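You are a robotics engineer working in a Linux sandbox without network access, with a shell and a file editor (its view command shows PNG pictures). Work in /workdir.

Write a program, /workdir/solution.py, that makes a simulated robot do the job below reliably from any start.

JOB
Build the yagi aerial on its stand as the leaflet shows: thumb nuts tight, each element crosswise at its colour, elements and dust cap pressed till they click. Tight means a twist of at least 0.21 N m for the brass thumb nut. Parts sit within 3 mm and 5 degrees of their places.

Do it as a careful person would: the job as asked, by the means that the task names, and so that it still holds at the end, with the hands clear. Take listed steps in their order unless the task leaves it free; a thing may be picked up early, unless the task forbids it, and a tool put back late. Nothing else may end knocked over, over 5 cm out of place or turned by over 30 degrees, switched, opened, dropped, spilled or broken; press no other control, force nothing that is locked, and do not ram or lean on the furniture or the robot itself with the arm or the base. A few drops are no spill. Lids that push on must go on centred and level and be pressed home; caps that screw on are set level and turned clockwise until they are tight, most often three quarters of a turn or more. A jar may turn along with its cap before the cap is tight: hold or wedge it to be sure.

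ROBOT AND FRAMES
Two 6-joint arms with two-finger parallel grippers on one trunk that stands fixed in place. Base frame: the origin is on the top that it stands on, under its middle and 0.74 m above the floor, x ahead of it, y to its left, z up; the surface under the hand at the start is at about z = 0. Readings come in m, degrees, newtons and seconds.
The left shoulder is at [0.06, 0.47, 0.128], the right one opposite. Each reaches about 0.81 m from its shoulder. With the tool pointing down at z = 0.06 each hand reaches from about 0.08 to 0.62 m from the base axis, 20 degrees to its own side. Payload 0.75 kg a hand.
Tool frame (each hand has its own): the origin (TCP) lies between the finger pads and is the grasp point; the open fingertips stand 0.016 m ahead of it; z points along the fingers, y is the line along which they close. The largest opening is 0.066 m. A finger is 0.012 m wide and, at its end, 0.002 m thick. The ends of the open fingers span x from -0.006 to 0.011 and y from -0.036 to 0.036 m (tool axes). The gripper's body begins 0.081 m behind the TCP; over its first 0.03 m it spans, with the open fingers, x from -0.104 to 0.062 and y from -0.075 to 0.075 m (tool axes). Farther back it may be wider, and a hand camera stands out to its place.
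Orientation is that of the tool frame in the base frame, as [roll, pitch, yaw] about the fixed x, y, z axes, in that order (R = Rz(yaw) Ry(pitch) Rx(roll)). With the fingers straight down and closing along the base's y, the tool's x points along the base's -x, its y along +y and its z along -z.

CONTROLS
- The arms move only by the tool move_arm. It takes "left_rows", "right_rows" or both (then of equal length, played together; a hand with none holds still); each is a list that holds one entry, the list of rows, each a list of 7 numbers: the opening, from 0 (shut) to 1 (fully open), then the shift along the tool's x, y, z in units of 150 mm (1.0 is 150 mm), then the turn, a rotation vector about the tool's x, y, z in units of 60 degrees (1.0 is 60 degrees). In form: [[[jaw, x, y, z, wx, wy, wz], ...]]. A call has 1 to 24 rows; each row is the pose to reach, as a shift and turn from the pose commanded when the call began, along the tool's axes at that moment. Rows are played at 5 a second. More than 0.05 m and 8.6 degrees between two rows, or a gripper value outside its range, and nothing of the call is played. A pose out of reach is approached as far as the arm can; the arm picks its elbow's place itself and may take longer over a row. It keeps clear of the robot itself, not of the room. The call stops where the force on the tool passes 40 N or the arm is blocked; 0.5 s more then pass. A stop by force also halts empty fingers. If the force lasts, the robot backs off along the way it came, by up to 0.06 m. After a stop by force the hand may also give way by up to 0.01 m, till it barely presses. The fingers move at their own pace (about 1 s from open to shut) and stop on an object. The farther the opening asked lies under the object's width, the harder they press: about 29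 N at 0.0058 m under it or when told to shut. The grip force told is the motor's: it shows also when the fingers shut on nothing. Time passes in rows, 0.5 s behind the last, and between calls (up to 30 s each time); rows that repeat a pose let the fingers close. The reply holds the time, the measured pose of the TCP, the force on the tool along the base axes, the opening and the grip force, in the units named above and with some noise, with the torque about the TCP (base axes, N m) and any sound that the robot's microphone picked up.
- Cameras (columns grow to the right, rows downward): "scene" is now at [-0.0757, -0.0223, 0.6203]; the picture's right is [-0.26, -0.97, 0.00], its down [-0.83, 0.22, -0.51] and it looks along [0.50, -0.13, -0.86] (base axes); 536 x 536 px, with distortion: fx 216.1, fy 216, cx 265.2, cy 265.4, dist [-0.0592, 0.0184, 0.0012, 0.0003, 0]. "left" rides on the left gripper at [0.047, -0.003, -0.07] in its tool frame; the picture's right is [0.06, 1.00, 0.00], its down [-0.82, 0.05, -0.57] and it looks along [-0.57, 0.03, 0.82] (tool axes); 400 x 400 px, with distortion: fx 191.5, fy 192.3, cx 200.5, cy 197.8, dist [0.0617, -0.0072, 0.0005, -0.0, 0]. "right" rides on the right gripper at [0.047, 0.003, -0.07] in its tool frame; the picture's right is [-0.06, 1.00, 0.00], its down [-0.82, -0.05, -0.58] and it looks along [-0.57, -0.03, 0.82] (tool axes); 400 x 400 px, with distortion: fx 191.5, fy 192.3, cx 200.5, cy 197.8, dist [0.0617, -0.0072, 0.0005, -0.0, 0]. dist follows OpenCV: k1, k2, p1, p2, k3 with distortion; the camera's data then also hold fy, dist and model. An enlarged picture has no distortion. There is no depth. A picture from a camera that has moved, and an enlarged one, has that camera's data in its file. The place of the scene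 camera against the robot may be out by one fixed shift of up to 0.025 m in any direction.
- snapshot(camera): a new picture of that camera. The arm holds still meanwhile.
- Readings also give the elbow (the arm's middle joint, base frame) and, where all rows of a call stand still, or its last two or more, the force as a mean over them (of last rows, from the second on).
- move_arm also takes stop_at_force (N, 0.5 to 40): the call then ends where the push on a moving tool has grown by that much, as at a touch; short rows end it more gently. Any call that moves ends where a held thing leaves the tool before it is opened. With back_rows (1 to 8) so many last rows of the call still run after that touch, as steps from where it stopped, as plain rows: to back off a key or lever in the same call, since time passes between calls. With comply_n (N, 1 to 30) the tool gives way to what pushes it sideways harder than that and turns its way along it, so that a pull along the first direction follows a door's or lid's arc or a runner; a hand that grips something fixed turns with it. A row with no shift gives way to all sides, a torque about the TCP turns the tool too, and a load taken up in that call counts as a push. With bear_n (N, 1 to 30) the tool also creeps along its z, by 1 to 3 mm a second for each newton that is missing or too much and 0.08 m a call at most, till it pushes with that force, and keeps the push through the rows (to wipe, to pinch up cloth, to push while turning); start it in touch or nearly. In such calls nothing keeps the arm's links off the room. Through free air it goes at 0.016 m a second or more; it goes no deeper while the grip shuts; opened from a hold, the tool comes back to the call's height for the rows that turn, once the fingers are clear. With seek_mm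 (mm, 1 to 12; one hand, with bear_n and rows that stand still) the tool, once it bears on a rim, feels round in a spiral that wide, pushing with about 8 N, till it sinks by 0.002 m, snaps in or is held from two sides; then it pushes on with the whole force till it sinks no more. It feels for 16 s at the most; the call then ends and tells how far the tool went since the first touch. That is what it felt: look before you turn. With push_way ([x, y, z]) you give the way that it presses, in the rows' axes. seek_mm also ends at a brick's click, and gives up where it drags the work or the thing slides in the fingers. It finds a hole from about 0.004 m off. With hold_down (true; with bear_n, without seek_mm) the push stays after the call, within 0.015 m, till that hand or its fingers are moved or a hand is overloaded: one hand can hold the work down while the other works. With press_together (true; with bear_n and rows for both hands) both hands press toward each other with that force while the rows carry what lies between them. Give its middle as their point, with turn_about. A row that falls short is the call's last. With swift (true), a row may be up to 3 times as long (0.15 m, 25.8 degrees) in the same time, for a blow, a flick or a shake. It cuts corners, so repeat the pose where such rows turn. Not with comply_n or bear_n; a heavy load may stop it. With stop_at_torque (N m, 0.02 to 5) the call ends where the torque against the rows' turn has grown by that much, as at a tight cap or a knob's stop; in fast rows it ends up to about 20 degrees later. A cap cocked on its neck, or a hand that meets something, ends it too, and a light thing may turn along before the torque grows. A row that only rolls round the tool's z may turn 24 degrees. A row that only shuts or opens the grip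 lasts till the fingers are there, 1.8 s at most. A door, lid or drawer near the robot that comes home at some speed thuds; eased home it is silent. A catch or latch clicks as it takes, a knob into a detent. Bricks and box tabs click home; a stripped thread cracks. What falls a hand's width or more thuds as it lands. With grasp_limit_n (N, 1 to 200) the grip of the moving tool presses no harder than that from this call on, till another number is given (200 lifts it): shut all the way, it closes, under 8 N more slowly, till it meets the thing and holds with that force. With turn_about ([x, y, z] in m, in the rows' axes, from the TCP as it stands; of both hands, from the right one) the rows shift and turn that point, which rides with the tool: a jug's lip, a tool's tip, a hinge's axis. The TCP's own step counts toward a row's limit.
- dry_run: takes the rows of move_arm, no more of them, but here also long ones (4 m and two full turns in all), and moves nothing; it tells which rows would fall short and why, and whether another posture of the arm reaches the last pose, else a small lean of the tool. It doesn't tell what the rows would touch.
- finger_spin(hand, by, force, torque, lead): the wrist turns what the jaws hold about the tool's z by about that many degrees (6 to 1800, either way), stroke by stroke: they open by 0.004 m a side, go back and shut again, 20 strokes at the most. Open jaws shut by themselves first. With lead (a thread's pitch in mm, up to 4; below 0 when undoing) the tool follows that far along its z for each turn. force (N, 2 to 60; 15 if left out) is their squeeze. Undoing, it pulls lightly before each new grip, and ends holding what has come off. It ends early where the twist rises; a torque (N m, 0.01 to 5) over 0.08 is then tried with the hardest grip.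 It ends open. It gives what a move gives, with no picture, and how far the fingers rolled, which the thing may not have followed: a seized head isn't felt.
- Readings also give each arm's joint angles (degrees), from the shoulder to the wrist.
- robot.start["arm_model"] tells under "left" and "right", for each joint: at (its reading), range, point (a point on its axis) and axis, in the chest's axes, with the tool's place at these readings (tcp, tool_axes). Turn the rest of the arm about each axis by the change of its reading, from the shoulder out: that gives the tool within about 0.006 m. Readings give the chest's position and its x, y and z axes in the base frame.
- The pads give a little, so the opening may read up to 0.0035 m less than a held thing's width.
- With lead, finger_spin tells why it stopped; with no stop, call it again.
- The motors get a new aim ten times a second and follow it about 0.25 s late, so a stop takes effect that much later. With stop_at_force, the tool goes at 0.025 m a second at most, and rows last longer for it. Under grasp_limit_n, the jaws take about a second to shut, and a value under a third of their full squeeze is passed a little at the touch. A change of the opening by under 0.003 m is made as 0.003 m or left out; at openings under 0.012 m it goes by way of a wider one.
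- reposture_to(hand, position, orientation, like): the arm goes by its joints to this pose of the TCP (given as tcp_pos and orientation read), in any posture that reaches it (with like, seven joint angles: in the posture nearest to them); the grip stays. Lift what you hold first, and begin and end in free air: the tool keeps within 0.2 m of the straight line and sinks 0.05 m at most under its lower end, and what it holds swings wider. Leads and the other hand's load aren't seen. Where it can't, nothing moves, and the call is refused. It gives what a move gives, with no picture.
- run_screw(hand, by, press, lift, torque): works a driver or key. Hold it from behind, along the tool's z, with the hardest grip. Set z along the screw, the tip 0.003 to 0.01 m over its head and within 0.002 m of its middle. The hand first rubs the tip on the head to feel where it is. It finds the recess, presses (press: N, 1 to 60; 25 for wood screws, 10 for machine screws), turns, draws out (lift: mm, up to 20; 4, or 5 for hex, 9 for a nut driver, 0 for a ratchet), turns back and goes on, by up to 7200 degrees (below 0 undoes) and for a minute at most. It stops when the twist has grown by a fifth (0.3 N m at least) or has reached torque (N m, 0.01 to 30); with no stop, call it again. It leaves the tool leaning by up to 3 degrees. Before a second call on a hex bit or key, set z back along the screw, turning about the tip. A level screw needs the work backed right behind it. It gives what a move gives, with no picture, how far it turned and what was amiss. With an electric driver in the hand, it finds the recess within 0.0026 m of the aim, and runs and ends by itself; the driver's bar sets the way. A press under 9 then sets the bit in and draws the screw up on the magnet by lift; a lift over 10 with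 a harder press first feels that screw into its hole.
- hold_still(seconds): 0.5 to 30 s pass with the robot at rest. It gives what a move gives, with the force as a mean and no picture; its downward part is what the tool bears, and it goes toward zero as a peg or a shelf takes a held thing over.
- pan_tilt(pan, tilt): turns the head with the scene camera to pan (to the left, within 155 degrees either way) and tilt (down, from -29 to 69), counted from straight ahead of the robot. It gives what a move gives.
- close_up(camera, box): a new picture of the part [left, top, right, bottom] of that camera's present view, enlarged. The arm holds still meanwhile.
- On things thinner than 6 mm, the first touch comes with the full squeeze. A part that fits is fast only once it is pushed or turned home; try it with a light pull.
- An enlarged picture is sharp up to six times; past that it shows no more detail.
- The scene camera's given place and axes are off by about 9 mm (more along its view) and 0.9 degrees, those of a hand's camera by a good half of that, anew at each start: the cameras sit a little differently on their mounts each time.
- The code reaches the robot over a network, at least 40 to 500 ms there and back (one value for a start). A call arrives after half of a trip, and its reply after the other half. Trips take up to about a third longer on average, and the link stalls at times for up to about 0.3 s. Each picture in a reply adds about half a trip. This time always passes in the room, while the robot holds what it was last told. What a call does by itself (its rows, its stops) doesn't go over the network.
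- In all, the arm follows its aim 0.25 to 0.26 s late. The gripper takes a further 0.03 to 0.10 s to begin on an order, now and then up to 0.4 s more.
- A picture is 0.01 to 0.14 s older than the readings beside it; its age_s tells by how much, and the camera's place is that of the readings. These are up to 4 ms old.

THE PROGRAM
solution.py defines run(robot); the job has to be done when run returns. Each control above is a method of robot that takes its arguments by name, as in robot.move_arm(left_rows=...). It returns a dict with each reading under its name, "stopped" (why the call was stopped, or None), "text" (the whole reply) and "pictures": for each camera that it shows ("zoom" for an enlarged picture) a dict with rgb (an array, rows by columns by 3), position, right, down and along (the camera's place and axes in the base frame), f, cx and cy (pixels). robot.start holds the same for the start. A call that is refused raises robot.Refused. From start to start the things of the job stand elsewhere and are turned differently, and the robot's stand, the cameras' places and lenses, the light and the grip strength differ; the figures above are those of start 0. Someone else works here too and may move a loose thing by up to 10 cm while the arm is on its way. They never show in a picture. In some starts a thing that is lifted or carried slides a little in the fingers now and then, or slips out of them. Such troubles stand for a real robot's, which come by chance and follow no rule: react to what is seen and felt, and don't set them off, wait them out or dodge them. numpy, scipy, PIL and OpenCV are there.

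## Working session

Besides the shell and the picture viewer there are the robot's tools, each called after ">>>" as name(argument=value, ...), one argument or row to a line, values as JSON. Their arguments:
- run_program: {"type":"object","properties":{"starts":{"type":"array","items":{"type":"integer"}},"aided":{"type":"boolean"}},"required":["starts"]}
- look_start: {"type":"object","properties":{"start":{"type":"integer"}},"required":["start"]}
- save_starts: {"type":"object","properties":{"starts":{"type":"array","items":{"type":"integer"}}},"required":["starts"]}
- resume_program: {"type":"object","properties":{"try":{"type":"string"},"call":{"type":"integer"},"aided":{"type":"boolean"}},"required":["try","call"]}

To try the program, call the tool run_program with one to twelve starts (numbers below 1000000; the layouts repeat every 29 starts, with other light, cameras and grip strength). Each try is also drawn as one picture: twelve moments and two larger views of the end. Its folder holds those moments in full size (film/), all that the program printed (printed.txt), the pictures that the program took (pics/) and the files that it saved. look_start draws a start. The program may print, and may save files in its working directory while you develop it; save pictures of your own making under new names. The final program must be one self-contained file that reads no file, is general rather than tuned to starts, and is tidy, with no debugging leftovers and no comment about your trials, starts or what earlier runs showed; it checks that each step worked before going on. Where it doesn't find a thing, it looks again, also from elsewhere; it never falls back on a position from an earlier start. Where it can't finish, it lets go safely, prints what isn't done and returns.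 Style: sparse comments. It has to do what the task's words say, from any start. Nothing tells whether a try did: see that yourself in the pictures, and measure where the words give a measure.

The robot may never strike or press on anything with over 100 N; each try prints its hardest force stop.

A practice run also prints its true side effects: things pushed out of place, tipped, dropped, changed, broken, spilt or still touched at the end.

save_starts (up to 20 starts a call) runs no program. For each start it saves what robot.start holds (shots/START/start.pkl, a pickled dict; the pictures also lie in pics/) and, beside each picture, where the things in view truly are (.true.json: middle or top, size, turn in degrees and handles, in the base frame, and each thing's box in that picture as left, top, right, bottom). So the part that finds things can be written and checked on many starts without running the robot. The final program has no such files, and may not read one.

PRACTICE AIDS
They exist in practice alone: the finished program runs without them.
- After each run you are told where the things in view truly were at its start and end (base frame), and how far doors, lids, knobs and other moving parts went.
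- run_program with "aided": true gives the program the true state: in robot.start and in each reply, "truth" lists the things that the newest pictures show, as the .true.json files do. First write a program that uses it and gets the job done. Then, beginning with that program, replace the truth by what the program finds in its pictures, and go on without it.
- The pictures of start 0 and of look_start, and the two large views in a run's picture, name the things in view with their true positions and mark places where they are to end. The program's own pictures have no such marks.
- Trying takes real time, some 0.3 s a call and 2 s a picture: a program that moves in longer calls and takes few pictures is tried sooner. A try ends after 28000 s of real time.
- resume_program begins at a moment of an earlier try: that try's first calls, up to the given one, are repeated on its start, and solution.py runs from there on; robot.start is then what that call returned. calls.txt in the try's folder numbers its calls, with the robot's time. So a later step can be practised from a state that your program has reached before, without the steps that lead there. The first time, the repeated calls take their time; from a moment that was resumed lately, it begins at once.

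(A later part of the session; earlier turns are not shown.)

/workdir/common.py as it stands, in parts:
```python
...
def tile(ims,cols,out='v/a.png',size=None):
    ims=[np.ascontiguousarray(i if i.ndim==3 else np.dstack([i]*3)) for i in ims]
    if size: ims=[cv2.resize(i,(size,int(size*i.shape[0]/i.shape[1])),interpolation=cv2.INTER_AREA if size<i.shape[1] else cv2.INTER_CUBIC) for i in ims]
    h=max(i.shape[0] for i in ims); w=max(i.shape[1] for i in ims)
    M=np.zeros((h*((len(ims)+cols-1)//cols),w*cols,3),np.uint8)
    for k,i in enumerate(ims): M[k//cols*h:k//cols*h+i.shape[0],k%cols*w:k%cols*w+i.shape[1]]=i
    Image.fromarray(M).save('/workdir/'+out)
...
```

```bash
cd /workdir; cat src/a_kin.py src/b_fit.py
```

```text
import copy
import math
import numpy as np
import cv2
from scipy.spatial.transform import Rotation
from scipy.optimize import least_squares
from scipy.spatial import ConvexHull

RAD = math.pi / 180
EX, EY, EZ = np.eye(3)


def rot(v):
    return cv2.Rodrigues(np.asarray(v, float).reshape(3, 1))[0]


def rotvec(R):
    return Rotation.from_matrix(R).as_rotvec()


def rx(a):
    c, s = math.cos(a), math.sin(a)
    return np.array([[1, 0, 0], [0, c, -s], [0, s, c]])


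def ry(a):
    c, s = math.cos(a), math.sin(a)
    return np.array([[c, 0, s], [0, 1, 0], [-s, 0, c]])


def rz(a):
    c, s = math.cos(a), math.sin(a)
    return np.array([[c, -s, 0], [s, c, 0], [0, 0, 1]])


def frame(p=(0, 0, 0), R=None):
    T = np.eye(4)
    T[:3, 3] = p
    if R is not None:
        T[:3, :3] = R
    return T


def inv(T):
    return frame(-T[:3, :3].T @ T[:3, 3], T[:3, :3].T)


def apply(T, P):
    return np.asarray(P, float) @ T[:3, :3].T + T[:3, 3]


def shifted(T, d):
    return frame(T[:3, 3] + d, T[:3, :3])


def nudged(T, x):
    """T after a shift x[:3] and a turn x[3:] about its own origin, both in outer axes."""
    return frame(T[:3, 3] + x[:3], rot(x[3:6]) @ T[:3, :3])


def between(A, B):
    return np.r_[B[:3, 3] - A[:3, 3], rotvec(B[:3, :3] @ A[:3, :3].T)]


def unit(v):
    return v / (np.linalg.norm(v) + 1e-12)


def wrap(a):
    return (a + math.pi) % (2 * math.pi) - math.pi


def heading(v):
    return math.atan2(v[1], v[0])


def pointing(yaw, lean=0.0):
    """Tool axes, fingers down; the camera looks toward yaw. lean > 0 swings the fingers that way too."""
    return rz(yaw) @ np.diag([-1.0, 1, -1]) @ ry(-lean)


class Chain:
    """Six-joint arm with a spherical wrist, sized from the robot's arm model."""
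    FLANGE = np.array([[0, 0, 1.0], [0, 1, 0], [-1, 0, 0]])
    USED = [0, 1, 3, 4, 5, 6]

    def __init__(self, model, chest):
        pts = np.array(model['point'])
        self.side = 1.0 if model['axis'][0][2] > 0 else -1.0
        self.base = pts[1] + chest
        upper = pts[3] - pts[1]
        self.l1 = np.linalg.norm(upper)
        self.l2 = np.linalg.norm(pts[5] - pts[3])
        self.l3 = np.linalg.norm(np.array(model['tcp']) - pts[5])
        self.crook = math.atan2(0.05955, 0.3)
        self.lo, self.hi = np.array(model['range'])[self.USED].T * RAD

    def links(self, q):
        s = self.side
        R1 = rz(s * q[0])
        R2 = R1 @ ry(q[1] + self.crook)
        elbow = self.base + R2[:, 2] * self.l1
        R3 = R1 @ ry(q[1] + q[2] - math.pi / 2)
        wrist = elbow + R3[:, 0] * self.l2
        R4 = R3 @ rx(s * q[3])
        R5 = R4 @ ry(q[4])
        T = frame(wrist + R5[:, 0] * self.l3, R5 @ rx(s * q[5]) @ self.FLANGE)
        axes = np.array([s * EZ, R1[:, 1], R1[:, 1], s * R3[:, 0], R4[:, 1], s * R5[:, 0]])
        return T, np.array([self.base, self.base, elbow, wrist, wrist, wrist]), axes

    def fk(self, q):
        return self.links(q)[0]

    def jacobian(self, q):
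        T, pts, axes = self.links(q)
        return np.hstack([np.cross(axes, T[:3, 3] - pts), axes]).T

    def refined(self, q, T):
        """Joint angles near q that put the tool at T."""
        scale = np.array([1, 1, 1, 0.2, 0.2, 0.2])
        for _ in range(2):
            J = self.jacobian(q) * scale[:, None]
            q = q + np.linalg.solve(J.T @ J + 1e-4 * np.eye(6), J.T @ (between(self.fk(q), T) * scale))
        return q

    def ik(self, T, margin=0.0):
        """Joint angles with the elbow up and the wrist bent downward, or None."""
        w = T[:3, 3] - T[:3, 2] * self.l3 - self.base
        r, d = math.hypot(w[0], w[1]), np.linalg.norm(w)
        c = (self.l1 ** 2 + self.l2 ** 2 - d * d) / (2 * self.l1 * self.l2)
        if abs(c) > 0.999:
            return None
        inner = math.acos(c)
        upper = math.atan2(r, w[2]) - math.asin(self.l2 * math.sin(inner) / d)
        head = math.atan2(w[1], w[0])
        q1 = upper - self.crook
        q2 = math.pi - inner + self.crook
        M = (rz(head) @ ry(q1 + q2 - math.pi / 2)).T @ T[:3, :3] @ self.FLANGE.T
        q = np.array([self.side * head, q1, q2, self.side * math.atan2(M[1, 0], -M[2, 0]),
                      math.acos(np.clip(M[0, 0], -1, 1)), self.side * math.atan2(M[0, 1], M[0, 2])])
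        if np.any(q < self.lo + margin) or np.any(q > self.hi - margin):
            return None
        return q


def tool_pose(reply, hand):
    R = Rotation.from_euler('xyz', reply[hand + '_orientation'], degrees=True).as_matrix()
    return frame(reply[hand + '_tcp_pos'], R)


class View:
    """An undistorted picture with the camera's pose in some frame."""

    def __init__(self, pic, pose):
        self.rgb, self.pose = pic['rgb'], pose
        self.f, self.c = float(pic['f']), np.array([pic['cx'], pic['cy']], float)
        self.h, self.w = self.rgb.shape[:2]
        self.soft = cv2.GaussianBlur(self.rgb.astype(np.float32), (0, 0), 0.9)

    @property
    def eye(self):
        return self.pose[:3, 3]

    def project(self, P):
        Q = (np.asarray(P, float) - self.eye) @ self.pose[:3, :3]
        return self.c + self.f * Q[..., :2] / np.maximum(Q[..., 2:], 1e-3)

    def ray(self, uv):
        n = (np.asarray(uv, float) - self.c) / self.f
        return np.concatenate([n, np.ones_like(n[..., :1])], -1) @ self.pose[:3, :3].T

    def on_level(self, uv, z):
        d = self.ray(uv)
        return self.eye + d * ((z - self.eye[2]) / d[..., 2:])

    def inside(self, uv, rim=2):
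        return (uv[..., 0] > rim) & (uv[..., 1] > rim) & (uv[..., 0] < self.w - 1 - rim) & (uv[..., 1] < self.h - 1 - rim)

    def sample(self, uv, image=None):
        uv = np.asarray(uv, np.float32)
        flat = uv.reshape(len(uv), -1, 2)
        image = self.soft if image is None else image
        got = cv2.remap(image, flat[..., 0], flat[..., 1], cv2.INTER_LINEAR, borderMode=cv2.BORDER_REPLICATE)
        return got.reshape(uv.shape[:-1] + image.shape[2:])


def camera_pose(pic):
    U, _, V = np.linalg.svd(np.c_[pic['right'], pic['down'], pic['along']])
    return frame(pic['position'], U @ V)


class Solid:
    """A convex body."""

    def __init__(self, corners):
        self.corners = np.asarray(corners, float)
        self.planes = np.unique(ConvexHull(self.corners).equations.round(7), axis=0)

    def moved(self, T):
        s = copy.copy(self)
        s.corners = apply(T, self.corners)
        n = self.planes[:, :3] @ T[:3, :3].T
        s.planes = np.c_[n, self.planes[:, 3] - n @ T[:3, 3]]
        return s

    def distance(self, P):
        return (P @ self.planes[:, :3].T + self.planes[:, 3]).max(-1)

    def hides(self, eye, P, grow=-0.0003):
        a = self.planes[:, :3] @ eye + self.planes[:, 3] - grow
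        b = P @ self.planes[:, :3].T + self.planes[:, 3] - grow
        t = a / np.where(np.abs(a - b) < 1e-12, 1e-12, a - b)
        enter = np.where((a > 0) & (b <= 0), t, 0).max(1)
        leave = np.where((a <= 0) & (b > 0), t, 1).min(1)
        return (enter < leave) & ~((a > 0) & (b > 0)).any(1)


def block(lo, hi):
    return Solid([[x, y, z] for x in (lo[0], hi[0]) for y in (lo[1], hi[1]) for z in (lo[2], hi[2])])


def across(axis):
    u = unit(np.cross(axis, EX if abs(axis[0]) < 0.9 else EY))
    return u, np.cross(axis, u)


class Shape:
    """Edge samples and convex bodies of a rigid part, in its own frame."""

    def __init__(self, step):
        self.step, self.rows, self.solids, self.table = step, [], [], None

    def edge(self, a, b, n1, n2, r=0.0, side=0, weight=1.0, count=None, dark=(0, 0, 0)):
        a, b = np.array(a, float), np.array(b, float)
        count = count or max(2, round(np.linalg.norm(b - a) / self.step))
        for t in (np.arange(count) + 0.75) / (count + 0.5):
            self.rows.append([*(a + t * (b - a)), *unit(b - a), *n1, *n2, *dark, r, side, weight])

    def box(self, lo, hi, r=0.0, top=True, bottom=True, weight=1.0):
        self.solids.append(block(lo, hi))
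        ends = np.array([np.add(lo, r), np.subtract(hi, r)])
        axes = np.eye(3)
        for k in range(3):
            i, j = (k + 1) % 3, (k + 2) % 3
            for si in (0, 1):
                for sj in (0, 1):
                    level = si if i == 2 else sj if j == 2 else None
                    if (level == 1 and not top) or (level == 0 and not bottom):
                        continue
                    a, b = ends[0].copy(), ends[1].copy()
                    a[i] = b[i] = ends[si, i]
                    a[j] = b[j] = ends[sj, j]
                    self.edge(a, b, axes[i] * (2 * si - 1), axes[j] * (2 * sj - 1), r, weight=weight)

    def ring(self, centre, axis, radius, lean=0.0, count=16, weight=1.0, dark=False):
        """The rim of a face that looks along axis; lean is the slope of the wall beside it (radius < 0: a hole)."""
        u, v = across(axis)
        for a in np.arange(count) * 2 * math.pi / count:
            out = u * math.cos(a) + v * math.sin(a)
            wall = unit(out * np.sign(radius) + lean * np.asarray(axis))
            self.rows.append([*(centre + out * abs(radius)), *np.cross(axis, out), *axis, *wall, *(-out * dark), 0, 0, weight])

    def rod(self, a, b, r, ends=(True, True), count=8, weight=1.0):
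        a, b = np.array(a, float), np.array(b, float)
        axis = unit(b - a)
        for side in (-1, 1):
            self.edge(a, b, axis, axis, r, side, weight)
        for p, n, shown in ((a, -axis, ends[0]), (b, axis, ends[1])):
            if shown:
                self.ring(p, n, r, count=count, weight=weight)
        u, v = across(axis)
        rim = [r * (u * math.cos(t) + v * math.sin(t)) for t in np.arange(10) * math.pi / 5]
        self.solids.append(Solid([p + d for p in (a, b) for d in rim]))

    def seen(self, eye):
        """Points, tangents, outward normals (zero off the outline) and weights of the edges seen from eye."""
        if self.table is None:
            self.table = np.array(self.rows)
        P, tangent, n1, n2 = (self.table[:, k:k + 3] for k in (0, 3, 6, 9))
        r, side, weight = self.table[:, 15:].T
        v = eye - P
        v /= np.linalg.norm(v, axis=1)[:, None]
        f1, f2 = (n1 * v).sum(1), (n2 * v).sum(1)
        outline = ((f1 > 0.1) != (f2 > 0.1)) | (side != 0)
        out = np.cross(tangent, v)
        facing = np.linalg.norm(out, axis=1)
        out /= facing[:, None] + 1e-9
        mid = n1 + n2
        mid /= np.linalg.norm(mid, axis=1)[:, None] + 1e-9
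        out *= np.where(side != 0, side, np.sign((out * mid).sum(1)))[:, None]
        P = P + r[:, None] * np.where(outline[:, None], out, mid)
        keep = np.flatnonzero(((f1 > 0.1) | (f2 > 0.1) | (side != 0)) & (facing > 0.25))
        for solid in self.solids:
            keep = keep[~solid.hides(eye, P[keep])]
        return P[keep], tangent[keep], (out * outline[:, None])[keep], weight[keep], keep


class Trace:
    """The edges of a shape as one view should show them."""

    def __init__(self, view, shape, T, covers=()):
        P, tangent, out, weight, index = shape.seen(apply(inv(T), view.eye))
        W = apply(T, P)
        keep = np.flatnonzero(view.inside(view.project(W)) & ((W - view.eye) @ view.pose[:3, 2] > 0.015))
        for solid in covers:
            keep = keep[~solid.hides(view.eye, W[keep], 0.0008)]
        self.view, self.P, self.weight, self.index = view, P[keep], weight[keep], index[keep]
        W, out = W[keep], out[keep] @ T[:3, :3].T
        self.uv = view.project(W)
        d = view.project(W + 1e-4 * tangent[keep] @ T[:3, :3].T) - self.uv
        self.along = d / (np.linalg.norm(d, axis=1)[:, None] + 1e-12)
        self.normal = self.along[:, ::-1] * [1, -1]
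        self.outline = out.any(1)
        flip = ((view.project(W + 1e-4 * out) - self.uv) * self.normal).sum(1) < 0
        self.normal[flip] *= -1
        dark = shape.table[self.index, 12:15] @ T[:3, :3].T
        self.dark = np.sign(((view.project(W + 1e-4 * dark) - self.uv) * self.normal).sum(1)) * dark.any(1)

    def search(self, reach, paint=None):
        """Keeps the three strongest steps of colour across each edge."""
        s = np.arange(-reach - 2, reach + 3.0)
        line = self.uv[:, None] + s[None, :, None] * self.normal[:, None]
        profile = sum(self.view.sample(line + k * self.along[:, None]) for k in (-1.5, 0, 1.5)) / 3
        step = np.linalg.norm(profile[:, 2:] - profile[:, :-2], axis=2)
        a, b, c = step[:, :-2], step[:, 1:-1], step[:, 2:]
        power = np.where((b > a) & (b >= c) & (b > 3), b / (b + 14), 0)
        power *= (0.3 + 0.7 * b / (b.max(1, keepdims=True) + 1e-6))
        if self.dark.any():
            grey = np.log(profile.mean(2) + 12)
            fall = (grey[:, :-4] - grey[:, 4:]) * self.dark[:, None]
            power *= np.where(self.dark[:, None] != 0, np.clip(fall / (fall.max(1, keepdims=True) + 0.1), 0, 1) ** 2 * 1.2, 1)
        if paint is not None:
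            drop = self.view.sample(line - 2.5 * self.normal[:, None], paint) - self.view.sample(line + 2.5 * self.normal[:, None], paint)
            power *= np.where(self.outline[:, None], 1 + 0.9 * drop[:, 2:-2], 1)
        place = s[2:-2] + 0.5 * (a - c) / np.minimum(a - 2 * b + c, -1e-6)
        best = np.argsort(-power, axis=1)[:, :3]
        self.power = np.take_along_axis(power, best, 1)
        self.found = np.where(self.power > 0, np.take_along_axis(place, best, 1), 0) + (self.uv * self.normal).sum(1)[:, None]

    def misses(self, T, spread):
        """Weighted distances (px) to the matched steps, and their slope with the pose."""
        view, W = self.view, apply(T, self.P)
        Q = (W - view.eye) @ view.pose[:3, :3]
        n = Q[:, :2] / Q[:, 2:]
        d = self.found - ((view.c + view.f * n) * self.normal).sum(1)[:, None]
        w = self.power * np.exp(-0.5 * (d / spread) ** 2)
        total = w.sum(1)
        miss = (w * d).sum(1) / (total + 1e-9)
        g = (np.c_[self.normal, -(n * self.normal).sum(1)] * (view.f / Q[:, 2:])) @ view.pose[:3, :3].T
        return miss, total / (total + 0.15) * self.weight, np.c_[g, np.cross(W - T[:3, 3], g)]


class Fit:
    def __init__(self, T, info, score, count):
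        self.T, self.info, self.score, self.count = T, info, score, count

    def spread(self):
        return np.sqrt(np.diag(np.linalg.inv(self.info + 1e-3 * np.eye(6))))


def doubt(shift, turn, R=None):
    """Information matrix of a pose known to shift (m) and turn (degrees), along the axes R."""
    info = np.diag(np.r_[np.broadcast_to(shift, 3), np.broadcast_to(turn, 3) * RAD] ** -2.0)
    if R is not None:
        B = np.kron(np.eye(2), R)
        info = B @ info @ B.T
    return info


def fit_shape(views, shape, T, prior, covers=(), reaches=(12, 7, 4), paint=None, anchor=None):
    """Moves the shape until its edges lie on those of the pictures."""
    anchor = T if anchor is None else anchor
    for reach in reaches:
        traces = [t for t in (Trace(v, shape, T, covers) for v in views) if len(t.P) > 3]
        if not traces:
            return Fit(T, np.zeros((6, 6)), 0.0, 0)
        for t in traces:
            t.search(reach, paint)
        for spread in (0.55 * reach, 0.4 * reach, 0.3 * reach, 0.25 * reach):
            miss, w, J = (np.concatenate(x) for x in zip(*(t.misses(T, spread) for t in traces)))
            scaled = w / (4 * max(spread, 1.0) ** 2)
            info = (J * scaled[:, None]).T @ J
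            T = nudged(T, np.linalg.solve(info + prior, J.T @ (scaled * miss) + prior @ between(T, anchor)))
    return Fit(T, info, w.sum() / sum(t.weight.sum() for t in traces), len(w))


def slide(view, shape, T, reach, covers=(), stride=2):
    """Shifts the shape across the view to where most of its edges meet steps of colour."""
    t = Trace(view, shape, T, covers)
    if len(t.P) < 8:
        return T, 0.0
    pick = np.linspace(0, len(t.P) - 1, min(len(t.P), 260)).astype(int)
    soft = cv2.GaussianBlur(view.soft, (0, 0), 0.8 * stride)
    gx, gy = cv2.Sobel(soft, -1, 1, 0), cv2.Sobel(soft, -1, 0, 1)
    tensor = np.dstack([(gx * gx).sum(2), (gx * gy).sum(2), (gy * gy).sum(2)])
    tensor /= tensor[..., :1] + tensor[..., 2:] + (40.0 / stride) ** 2
    tensor = np.pad(tensor, ((reach, reach), (reach, reach), (0, 0)))
    votes = 0
    for (u, v), (a, b), w in zip(t.uv[pick].round().astype(int), t.normal[pick], t.weight[pick]):
        patch = tensor[v:v + 2 * reach + 1:stride, u:u + 2 * reach + 1:stride]
        votes = votes + w * (patch @ np.array([a * a - 0.3, 2 * a * b, b * b - 0.3], np.float32))
    v, u = np.unravel_index(np.argmax(votes), votes.shape)
    depth = np.median((apply(T, t.P) - view.eye) @ view.pose[:3, 2])
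    step = (np.array([u, v]) * stride - reach) * depth / view.f
    return shifted(T, view.pose[:3, :2] @ step), votes[v, u] / t.weight[pick].sum()
```

```bash
cd /workdir; cat src/c_parts.py src/xbase.py src/x1.py common.py dev.py calib_dev.py
```

```text
MM = 0.001
DIM = dict(w=18., h=20., t=12., peg=8., pl=13., ch=1.5, rod=1.25, rz=4., r=.6, rl=54.,
           stud2=55.2, sock=100.2, hole=4.2, mouth=5.4, bore=4.4, cs=1.2, cd=1.4, mark=10., mw=6., end=17., md=12.,
           pw=34.5, p0=-26.3, p1=483., pz=8.3, b0=-18.4, b1=75.8, bw=17.5, bz=40., r0=379.2, r1=408.3, rw=17.8, sz=72.3, sr=3.1, bolt1=108.4, bolt2=453.8, bolty=24.15, boltz=12.,
 fx1=19., fy1=30., fx2=-29., fy2=7., fx0=-2., fy0=.4, ft=1.)


def element_shape(D):
    """Origin under the body, z toward the head, y along the rod."""
    s = Shape(1.3 * MM)
    t, w, h, p, pl, ch = (D[k] * MM for k in ('t', 'w', 'h', 'peg', 'pl', 'ch'))
    s.box([-t / 2, -w / 2, 0], [t / 2, w / 2, h], D['r'] * MM)
    s.box([-p / 2, -p / 2, ch - pl], [p / 2, p / 2, 0], top=False, bottom=False)
    for k in range(4):
        n, u = rz(k * math.pi / 2)[:, :2].T
        slope = unit(n - EZ)
        s.edge((n - u) * p / 2 + EZ * (ch - pl), (n + u) * p / 2 + EZ * (ch - pl), n, slope, count=4)
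        s.edge((n - u) * (p / 2 - ch) - EZ * pl, (n + u) * (p / 2 - ch) - EZ * pl, -EZ, slope, count=4)
    for side in (-1, 1):
        s.rod([0, side * w / 2, D['rz'] * MM], [0, side * D['rl'] * MM / 2, D['rz'] * MM], D['rod'] * MM, (False, True), weight=0.6)
    return s


def boom_shape(D):
    """Origin on the top face at the outer stud hole, x toward the far end."""
    s = Shape(5 * MM)
    s.box([-D['end'] * MM, -11 * MM, -20 * MM], [(490 - D['end']) * MM, 11 * MM, 0], 0.5 * MM)
    s.solids = [block([-D['end'] * MM, -11 * MM, -20 * MM], [(490 - D['end']) * MM, 11 * MM, -1.6 * MM])]
    for x in (0, D['stud2'] * MM):
        s.ring(EX * x - EZ * D['cs'] * MM, EZ, -D['bore'] * MM, count=20, dark=True)
    for k in range(13):
        c = EX * (D['sock'] + 30 * k) * MM
        m, h = D['mouth'] * MM, D['hole'] * MM
        for j in range(4):
            n, u = rz(j * math.pi / 2)[:, :2].T
            slope = unit(EZ - n)
            s.edge(c + (n - u) * h - EZ * D['cd'] * MM, c + (n + u) * h - EZ * D['cd'] * MM, slope, -n, count=4, dark=-n)
        for side in (-1, 1):
            a, y0, y1 = D['mark'] * MM, side * D['mw'] * MM, side * 11 * MM
            w = 0.3 if k == 1 else 1.0
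            s.edge(c + [-a, y0, 0], c + [a, y0, 0], EZ, EZ, count=4, weight=w * .5)
            for e in (-a, a):
                s.edge(c + [e, y0, 0], c + [e, y1, 0], EZ, EZ, count=2, weight=w)
                s.edge(c + [e, y1, 0], c + [e, y1, -D['md'] * MM], side * EY, side * EY, count=3, weight=w)
    return s


def stand_shape(D):
    """Origin on the bench under the outer stud, x toward the rest block."""
    s = Shape(5 * MM)
    G = {k: v * MM for k, v in D.items()}
    s.box([G['p0'], -G['pw'], 0], [G['p1'], G['pw'], G['pz']], 1 * MM)
    s.box([G['b0'], -G['bw'], G['pz']], [G['b1'], G['bw'], G['bz']], 1 * MM)
    s.box([G['r0'], -G['rw'], G['pz']], [G['r1'], G['rw'], G['bz']], 1 * MM)
    s.step = 2.5 * MM
    for x in (0, G['stud2']):
        s.rod([x, 0, G['bz']], [x, 0, G['sz']], G['sr'], count=12, weight=1.5)
    for x in (G['bolt1'], G['bolt2']):
        for y in (-G['bolty'], G['bolty']):
            s.ring(np.array([x, y, G['boltz']]), EZ, 4.6 * MM, count=12)
    return s


def finger_solids(width):
    """The two fingers at this opening, in the tool frame."""
    hull = np.array([[7, 0, 16], [-2, 0, 16], [7, 2, 16], [-2, 2, 16], [19, 4, -40], [19, 30, -40],
                     [-30, 6, -56], [-22, 34, -56], [26, 4, -56], [26, 34, -56]]) * MM
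    return [Solid((hull + EY * width / 2) * [1, side, 1]) for side in (-1, 1)]


def joined(*placed):
    s = Shape(0)
    for shape, T in placed:
        t = np.array(shape.rows)
        t[:, :3] = apply(T, t[:, :3])
        for k in (3, 6, 9, 12):
            t[:, k:k + 3] = t[:, k:k + 3] @ T[:3, :3].T
        s.rows += t.tolist()
        s.solids += [x.moved(T) for x in shape.solids]
    return s


def finger_shape(D):
    """Outline of the fingertips as the hand's camera sees it."""
    s = Shape(1.0 * MM)
    for side in (-1, 1):
        def at(x, y, z):
            return np.array([x * MM, side * (y * MM + D['open'] / 2), z * MM])
        near, far, outer = at(7, D['fy0'], 16), at(D['fx0'], D['fy0'], 16), at(7, D['fy0'] + D['ft'], 16)
        s.edge(near, far, -side * EY, -side * EY, count=10, dark=side * EY)
        s.edge(far, far + 0.35 * (at(D['fx2'], D['fy2'], -54) - far), -side * EY, -side * EY, count=20, dark=side * EY)
        s.edge(outer, outer + 0.35 * (at(D['fx1'], D['fy1'], -40) - outer), EX, EX, count=20, dark=-side * EY)
    return s
import pickle,sys
np.set_printoptions(precision=2,suppress=True,linewidth=170)
class X:
    def __init__(s,robot,h):
        s.robot=robot; s.h=h; s.c=Chain(robot.start['arm_model'][h],np.array(robot.start['chest position'])); s.cmd=tool_pose(robot.start,h); s.jaw=1; s.log=[]; s.f=open(f'log_{h}.txt','w')
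    def play(s,Ts,**kw):
        for i in range(0,len(Ts),24):
            I=inv(s.cmd); rows=[]
            for T in Ts[i:i+24]:
                D=I@T; rows.append([s.jaw]+[float(v) for v in np.r_[D[:3,3]/.15,rotvec(D[:3,:3])/RAD/60]])
            r=s.robot.move_arm(**{s.h+'_rows':[rows]},**kw); s.cmd=Ts[i:i+24][-1]
        s.r=r
        return r
    def goq(s,q,n=None,**kw):
        q0=s.c.ik(s.cmd); n=n or 1; n=max(n,int(s.need(q0,q))+1)
        return s.play([s.c.fk(q0+(q-q0)*k/n) for k in range(1,n+1)],**kw)
    def go(s,T,**kw): return s.goq(s.c.ik(T),**kw)
    def rec(s,tag,r,pic=False,ref=None):
        h=s.h;c=s.c
        q=c.ik(s.cmd) if ref is None else ref; m=c.ik(tool_pose(r,h))
        p=s.robot.snapshot(camera=h)['pictures'][h] if pic else None
        F=r.get(h+'_mean force',r[h+'_wrist_force'])
        tau=c.jacobian(m).T@np.r_[F,r[h+'_torque']]
        s.log.append(dict(tag=tag,q=q,m=m,r={k:v for k,v in r.items() if k not in('text','pictures')},p=p))
        print(tag,r['clock'],'dq',(m-q)/RAD,'dx',np.round((c.fk(m)-c.fk(q))[:3,3]*1e3,1),'tau',np.round(tau[:5],1),np.round(F,1),r['stopped'] or '',file=s.f,flush=True)
        return m
    def zoom(s,box,cam=None):
        return s.robot.close_up(camera=cam or s.h,box=[int(b) for b in box])['pictures']['zoom']
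    def save(s): pickle.dump(s.log,open(f'log_{s.h}.pkl','wb'))
def cam_of(p): return frame(p['position'],np.c_[p['right'],p['down'],p['along']])
def proj(p,P):
    d=apply(inv(cam_of(p)),P); x=d[...,0]/d[...,2]; y=d[...,1]/d[...,2]
    if 'dist' in p:
        k1,k2,p1,p2,k3=p['dist']; r=x*x+y*y; g=1+r*(k1+r*(k2+r*k3)); x,y=x*g,y*g
    return np.stack([p['cx']+p['f']*x,p['cy']+p.get('fy',p['f'])*y],-1)
def _need(s,q0,q):
    Ts=[s.c.fk(q0+(q-q0)*t) for t in np.linspace(0,1,11)]
    D=np.array([between(a,b) for a,b in zip(Ts,Ts[1:])])
    return 10*max(np.linalg.norm(D[:,:3],axis=1).max()/.045,np.linalg.norm(D[:,3:],axis=1).max()/RAD/8.2)
X.need=_need
def run(robot):
    A={h:X(robot,h) for h in('left','right')}
    out=[]; rng=np.random.default_rng(1); things={}
    def strip(r): return {k:v for k,v in r.items() if k not in('text','pictures')}
    def note(r):
        tr=r.get('truth') or []
        if isinstance(tr,dict): tr=tr.get('things',[])
        for t in tr: things[(t['name'],tuple(t.get('centre',t.get('top',()))))]=t
    note(robot.start)
    boom=[t for t in things.values() if t['name']=='aerial boom'][0]
    park={'left':frame([.16,.72,.3],pointing(70*RAD)),'right':frame([.16,-.72,.3],pointing(-70*RAD))}
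    for h,a in A.items(): a.go(shifted(a.cmd,[0,0,max(0,.25-a.cmd[2,3])])); a.go(park[h])
    for pan in (25,0,-25):
        r=robot.pan_tilt(pan=pan,tilt=56)
        s=robot.snapshot(camera='scene'); note(s); s=s['pictures']['scene']
        for P in {25:[(.2,.5),(.48,.5)],0:[(.2,0),(.48,0),(.3,.2),(.3,-.2)],-25:[(.2,-.5),(.48,-.5)]}[pan]:
            uv=proj(s,np.array([*P,0])); size=s['f']*.7; b=np.clip(uv-size/2,0,536-size)
            z=robot.close_up(camera='scene',box=[int(v) for v in (*b,*(b+size))]); note(z)
            out.append(dict(name='scene',s=s,z=z['pictures']['zoom'],r=strip(r)))
    for h,a in A.items():
        sg=1 if h=='left' else -1
        a.go(frame([.25,sg*.35,.2],pointing(0)))
        for j in (1,.6,.3):
            a.jaw=j; a.play([a.cmd]); r=robot.hold_still(seconds=.5)
            out.append(dict(name='jaw',h=h,z=a.zoom([110,100,290,280]),r=strip(r)))
        a.jaw=1
        XC=inv(tool_pose(robot.start,h))@cam_of(robot.start['pictures'][h])
        n=0
        while n<26:
            P=np.array([rng.uniform(.29,.36),boom['centre'][1]+rng.uniform(-.22,.25),.02])
            R=pointing(rng.uniform(-180,180)*RAD,rng.choice([0,0,-35,20,45])*RAD)
            T=frame([0,0,0],R); T[:3,3]=P-apply(T@XC,np.array([0,-.5,1])*rng.uniform(.16,.26))
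            q=a.c.ik(T,.1)
            if q is None or q[4]<.35 or abs(q[3])>1.6 or not .1<T[2,3]<.25 or not .17<T[0,3]<.42 or (T[0,3]-.2*T[0,2])>.45 or (T[0,3]-.2*T[0,2])<.17: continue
            if np.abs(q-a.c.ik(a.cmd)).max()>2.2: continue
            q0=a.c.ik(a.cmd)
            if min(a.c.fk(q0+(q-q0)*t)[2,3] for t in np.linspace(0,1,10))<.1: continue
            n+=1
            a.goq(q,n=int(np.abs(q-q0).max()/RAD/3.5)+2); r=robot.hold_still(seconds=.5)
            z=robot.close_up(camera=h,box=[70,0,330,260]); note(z)
            out.append(dict(name='cal',h=h,z=z['pictures']['zoom'],r=strip(r),cmd=a.cmd))
        a.go(frame([.25,sg*.35,.25],pointing(0))); a.go(park[h])
    pickle.dump(out,open('out.pkl','wb')); pickle.dump(things,open('things.pkl','wb'))
import numpy as np, cv2, pickle, json
def project(p, P):
    P=np.asarray(P,float); d=P-p['position']
    z=d@p['along']; x=d@p['right']/z; y=d@p['down']/z
    if 'dist' in p:
        k1,k2,p1,p2,k3=p['dist']; r=x*x+y*y; g=1+r*(k1+r*(k2+r*k3))
        x,y=x*g+2*p1*x*y+p2*(r+2*x*x), y*g+p1*(r+2*y*y)+2*p2*x*y
    return np.stack([p['cx']+p['f']*x,p['cy']+p.get('fy',p['f'])*y],-1)
def ortho(p,z=0,x0=0.0,x1=0.75,y0=-0.8,y1=0.8,res=0.002):
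    xs=np.arange(x1,x0,-res); ys=np.arange(y1,y0,-res)
    X,Y=np.meshgrid(xs,ys,indexing='ij')
    uv=project(p,np.stack([X,Y,X*0+z],-1)).astype(np.float32)
    return cv2.remap(p['rgb'],uv[...,0],uv[...,1],cv2.INTER_CUBIC)
def start(s): return pickle.load(open(f'/workdir/shots/{s}/start.pkl','rb'))
from PIL import Image
import glob
def tile(ims,cols,out='v/a.png',size=None):
    ims=[np.ascontiguousarray(i if i.ndim==3 else np.dstack([i]*3)) for i in ims]
    if size: ims=[cv2.resize(i,(size,int(size*i.shape[0]/i.shape[1])),interpolation=cv2.INTER_AREA if size<i.shape[1] else cv2.INTER_CUBIC) for i in ims]
    h=max(i.shape[0] for i in ims); w=max(i.shape[1] for i in ims)
    M=np.zeros((h*((len(ims)+cols-1)//cols),w*cols,3),np.uint8)
    for k,i in enumerate(ims): M[k//cols*h:k//cols*h+i.shape[0],k%cols*w:k%cols*w+i.shape[1]]=i
    Image.fromarray(M).save('/workdir/'+out)
def last(): return sorted(glob.glob('/workdir/runs/*'))[-1]
np.set_printoptions(precision=2,suppress=True,linewidth=170)
def loadpic(path):
    p={k:(np.array(v) if isinstance(v,list) else v) for k,v in json.load(open(path+'.json')).items()}
    p['rgb']=np.array(Image.open(path+'.png').convert('RGB')); return p
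def hit(p,uv,z):
    uv=np.array(uv,float); d=p['along']+np.outer((uv[...,0]-p['cx'])/p['f'],p['right'])+np.outer((uv[...,1]-p['cy'])/p['f'],p['down'])
    return p['position']+d*((z-p['position'][2])/d[:,2])[:,None]
from common import *
for f in ('a_kin','b_fit','c_parts'): exec(open(f'/workdir/src/{f}.py').read())
def draw(view,items,scale=2,covers=()):
    im=cv2.resize(view.rgb,None,fx=scale,fy=scale,interpolation=cv2.INTER_CUBIC)
    for shape,T in items:
        t=Trace(view,shape,T,covers)
        for uv,a in zip(t.uv,t.along):
            p=(uv+.5)*scale-.5
            cv2.line(im,tuple(((p-a*2)*16).astype(int)),tuple(((p+a*2)*16).astype(int)),(255,0,255),1,cv2.LINE_AA,4)
    return im
def lying(x,y,z,yaw):
    return frame([x,y,z],rz(yaw)@ry(math.pi/2))
def fit_dims(items,builder,D,names,rounds=(6,4,3),prior=None,sig=1.5):
    """items: list of [view,T,extraD]"""
    D=dict(D); D0=dict(D)
    for reach in rounds:
        tr=[]
        for it in items:
            sh=builder({**D,**it[2]}); it[1]=fit_shape([it[0]],sh,it[1],doubt(.03,4) if prior is None else prior,reaches=(reach,)).T
            t=Trace(it[0],sh,it[1]); t.search(reach); tr.append(t)
        n=len(names); N=n+6*len(items)
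        H=np.zeros((N,N)); g=np.zeros(N)
        for k,(it,t) in enumerate(zip(items,tr)):
            miss,w,J=t.misses(it[1],reach*.4); eye=apply(inv(it[1]),it[0].eye)
            Jd=np.zeros((len(miss),n))
            for j,nm in enumerate(names):
                P,_,_,_,idx=builder({**D,**it[2],nm:D[nm]+1e-3}).seen(eye)
                m={i:p for i,p in zip(idx,P)}; P2=np.array([m.get(i,p) for i,p in zip(t.index,t.P)])
                dd=(P2-t.P)/1e-3; dd[np.linalg.norm(dd,axis=1)>.005]=0
                Jd[:,j]=((dd@it[1][:3,:3].T)*J[:,:3]).sum(1)
            F=np.zeros((len(miss),N)); F[:,:n]=Jd; F[:,n+6*k:n+6*k+6]=J
            H+=(F*w[:,None]).T@F; g+=F.T@(w*miss)
            H[n+6*k:n+6*k+6,n+6*k:n+6*k+6]+=doubt(.03,4)
        H[:n,:n]+=np.eye(n)/sig**2
        x=np.linalg.solve(H,g)
        for j,nm in enumerate(names): D[nm]+=x[j]
        for k,it in enumerate(items): it[1]=nudged(it[1],x[n+6*k:n+6*k+6])
    sd=np.sqrt(np.diag(np.linalg.inv(H)))
    print({nm:(round(float(D[nm]),2),round(float(sd[j]),2)) for j,nm in enumerate(names)})
    return D
from dev import *
NOM={}
def chains(s):
    d=start(s); return {h:Chain(d['arm_model'][h],np.array(d['chest position'])) for h in ('left','right')}
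def gravity(c,q):
    T,pts,axes=c.links(q)
    sh,el,wr=pts[1],pts[2],pts[3]
    masses=[(0.8,sh+(el-sh)*.7,1),(0.32,el+(wr-el)*.35,2),(0.41,el+(wr-el)*.83,3),(0.12,wr+T[:3,2]*.05,4),(0.8,apply(T,[-.01,0,-.1]),5)]
    tau=np.zeros(6)
    for m,p,last in masses:
        tau[:last+1]+=(np.cross(p-pts[:last+1],[0,0,-9.81*m])*axes[:last+1]).sum(1)
    return tau
```

View /workdir/start0/pics/000_scene.png

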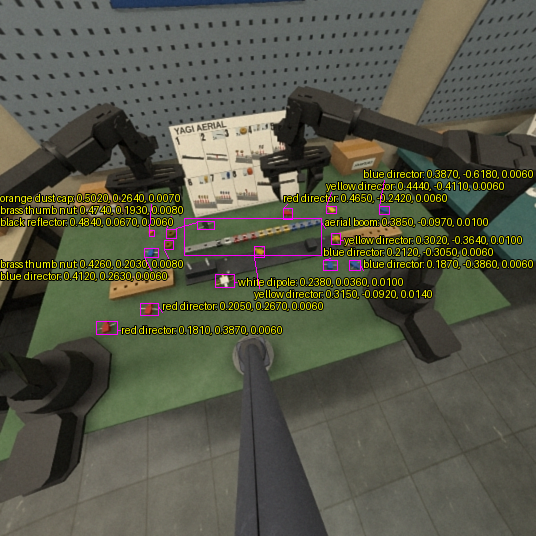

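```bash
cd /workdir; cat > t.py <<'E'
from dev import *
o=pickle.load(open('runs/009_start1/out.pkl','rb'))
print([ (x.get('name'),list(x.keys())) for x in o][:3]); print([x.get('name') for x in o])
ims=[x['z']['rgb'] for x in o if 'z' in x]
print(len(ims))
tile(ims[:24],6,size=260)
o=pickle.load(open('runs/010_start1/out.pkl','rb'))
ims=[x['z']['rgb'] for x in o if x['name']=='scene']
tile(ims,4,'v/b.png',size=400)
E
python3 t.py; cat start0/pics/000_scene.json; cat shots/0/pics/*scene*.true.json | head -c 3000
```

```text
[('white', ['name', 'h', 's', 'z', 'r']), ('white', ['name', 'h', 's', 'z', 'r']), ('red', ['name', 'h', 's', 'z', 'r'])]
['white', 'white', 'red', 'red', 'black', 'cap', 'nut', 'nut', 'boom', 'boom', 'stud', 'stud', 'jaw', 'jaw', 'jaw', 'jaw']
16
{"position": [-0.0757, -0.0223, 0.6203], "right": [-0.2551, -0.9669, 0.0], "down": [-0.8291, 0.2187, -0.5145], "along": [0.4975, -0.1312, -0.8575], "f": 216.1, "cx": 265.2, "cy": 265.4, "fy": 216.0, "dist": [-0.0592, 0.0184, 0.0012, 0.0003, 0], "model": "radial", "age_s": 0.101}{"time_s": 0.0, "things": [{"name": "aerial boom", "centre": [0.385, -0.097, 0.01], "size": [0.49, 0.022, 0.02], "yaw": -89.0, "tilt": 0, "foot_top_z": [0.0, 0.02], "box": [184, 218, 321, 255]}, {"name": "brass thumb nut", "centre": [0.474, 0.193, 0.008], "size": [0.03, 0.03, 0.015], "yaw": -93.0, "tilt": 0, "foot_top_z": [0.0, 0.015], "box": [166, 229, 176, 238]}, {"name": "brass thumb nut", "centre": [0.426, 0.203, 0.008], "size": [0.03, 0.03, 0.015], "yaw": -92.0, "tilt": 0, "foot_top_z": [0.0, 0.015], "box": [164, 240, 173, 249]}, {"name": "black reflector", "centre": [0.484, 0.067, 0.006], "size": [0.012, 0.066, 0.033], "yaw": -162.0, "tilt": 90, "foot_top_z": [0.0, 0.012], "box": [197, 221, 214, 229]}, {"name": "white dipole",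 "centre": [0.238, 0.036, 0.01], "size": [0.016, 0.06, 0.043], "yaw": -174.0, "tilt": 79, "foot_top_z": [-0.002, 0.022], "box": [215, 274, 234, 287]}, {"name": "red director", "centre": [0.205, 0.267, 0.006], "size": [0.012, 0.054, 0.033], "yaw": -16.0, "tilt": 90, "foot_top_z": [0.0, 0.012], "box": [140, 303, 158, 315]}, {"name": "red director", "centre": [0.181, 0.387, 0.006], "size": [0.012, 0.054, 0.033], "yaw": 6.0, "tilt": 90, "foot_top_z": [0.0, 0.012], "box": [96, 321, 117, 334]}, {"name": "red director", "centre": [0.465, -0.242, 0.006], "size": [0.012, 0.054, 0.033], "yaw": -119.0, "tilt": 90, "foot_top_z": [0.0, 0.012], "box": [283, 208, 292, 219]}, {"name": "yellow director", "centre": [0.315, -0.092, 0.014], "size": [0.012, 0.051, 0.033], "yaw": 40.0, "tilt": 90, "foot_top_z": [0.008, 0.02], "box": [254, 246, 264, 257]}, {"name": "yellow director", "centre": [0.444, -0.411, 0.006], "size": [0.012, 0.051, 0.033], "yaw": 19.0, "tilt": 90, "foot_top_z": [0.0, 0.012], "box": [326, 206, 336, 213]}, {"name": "yellow director", "centre": [0.302, -0.364, 0.01], "size": [0.012, 0.051, 0.033], "yaw": -81.0, "tilt": 105, "foot_top_z": [0.0, 0.02], "box": [331, 233, 340, 244]}, {"name": "blue director", "centre": [0.412, 0.263, 0.006], "size": [0.012, 0.048, 0.033], "yaw": -18.0, "tilt": 90, "foot_top_z": [0.0, 0.012], "box": [144, 248, 158, 257]}, {"name": "blue director", "centre": [0.387, -0.618, 0.006], "size": [0.012, 0.048, 0.033], "yaw": -147.0, "tilt": 90, "foot_top_z": [0.0, 0.012], "box": [379, 206, 389, 214]}, {"name": "blue director", "centre": [0.212, -0.305, 0.006], "size": [0.012, 0.048, 0.033], "yaw": -22.0, "tilt": 90, "foot_top_z": [0.0, 0.012], "box": [323, 260, 337, 270]}, {"name": "blue director", "centre": [0.187, -0.386, 0.006], "size": [0.012, 0.048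, 0.033], "yaw": -155.0, "tilt": 90, "foot_top_z": [0.0, 0.012], "box": [349, 260, 360, 270]}, {"name": "orange dust cap", "centre": [0.502, 0.264, 0.007], "size": [0.016, 0.016, 0.014], "yaw": -65.0, "tilt": 0, "foot_top_z": [0.0, 0.014], "box": [149, 230, 154, 236]}]}
```

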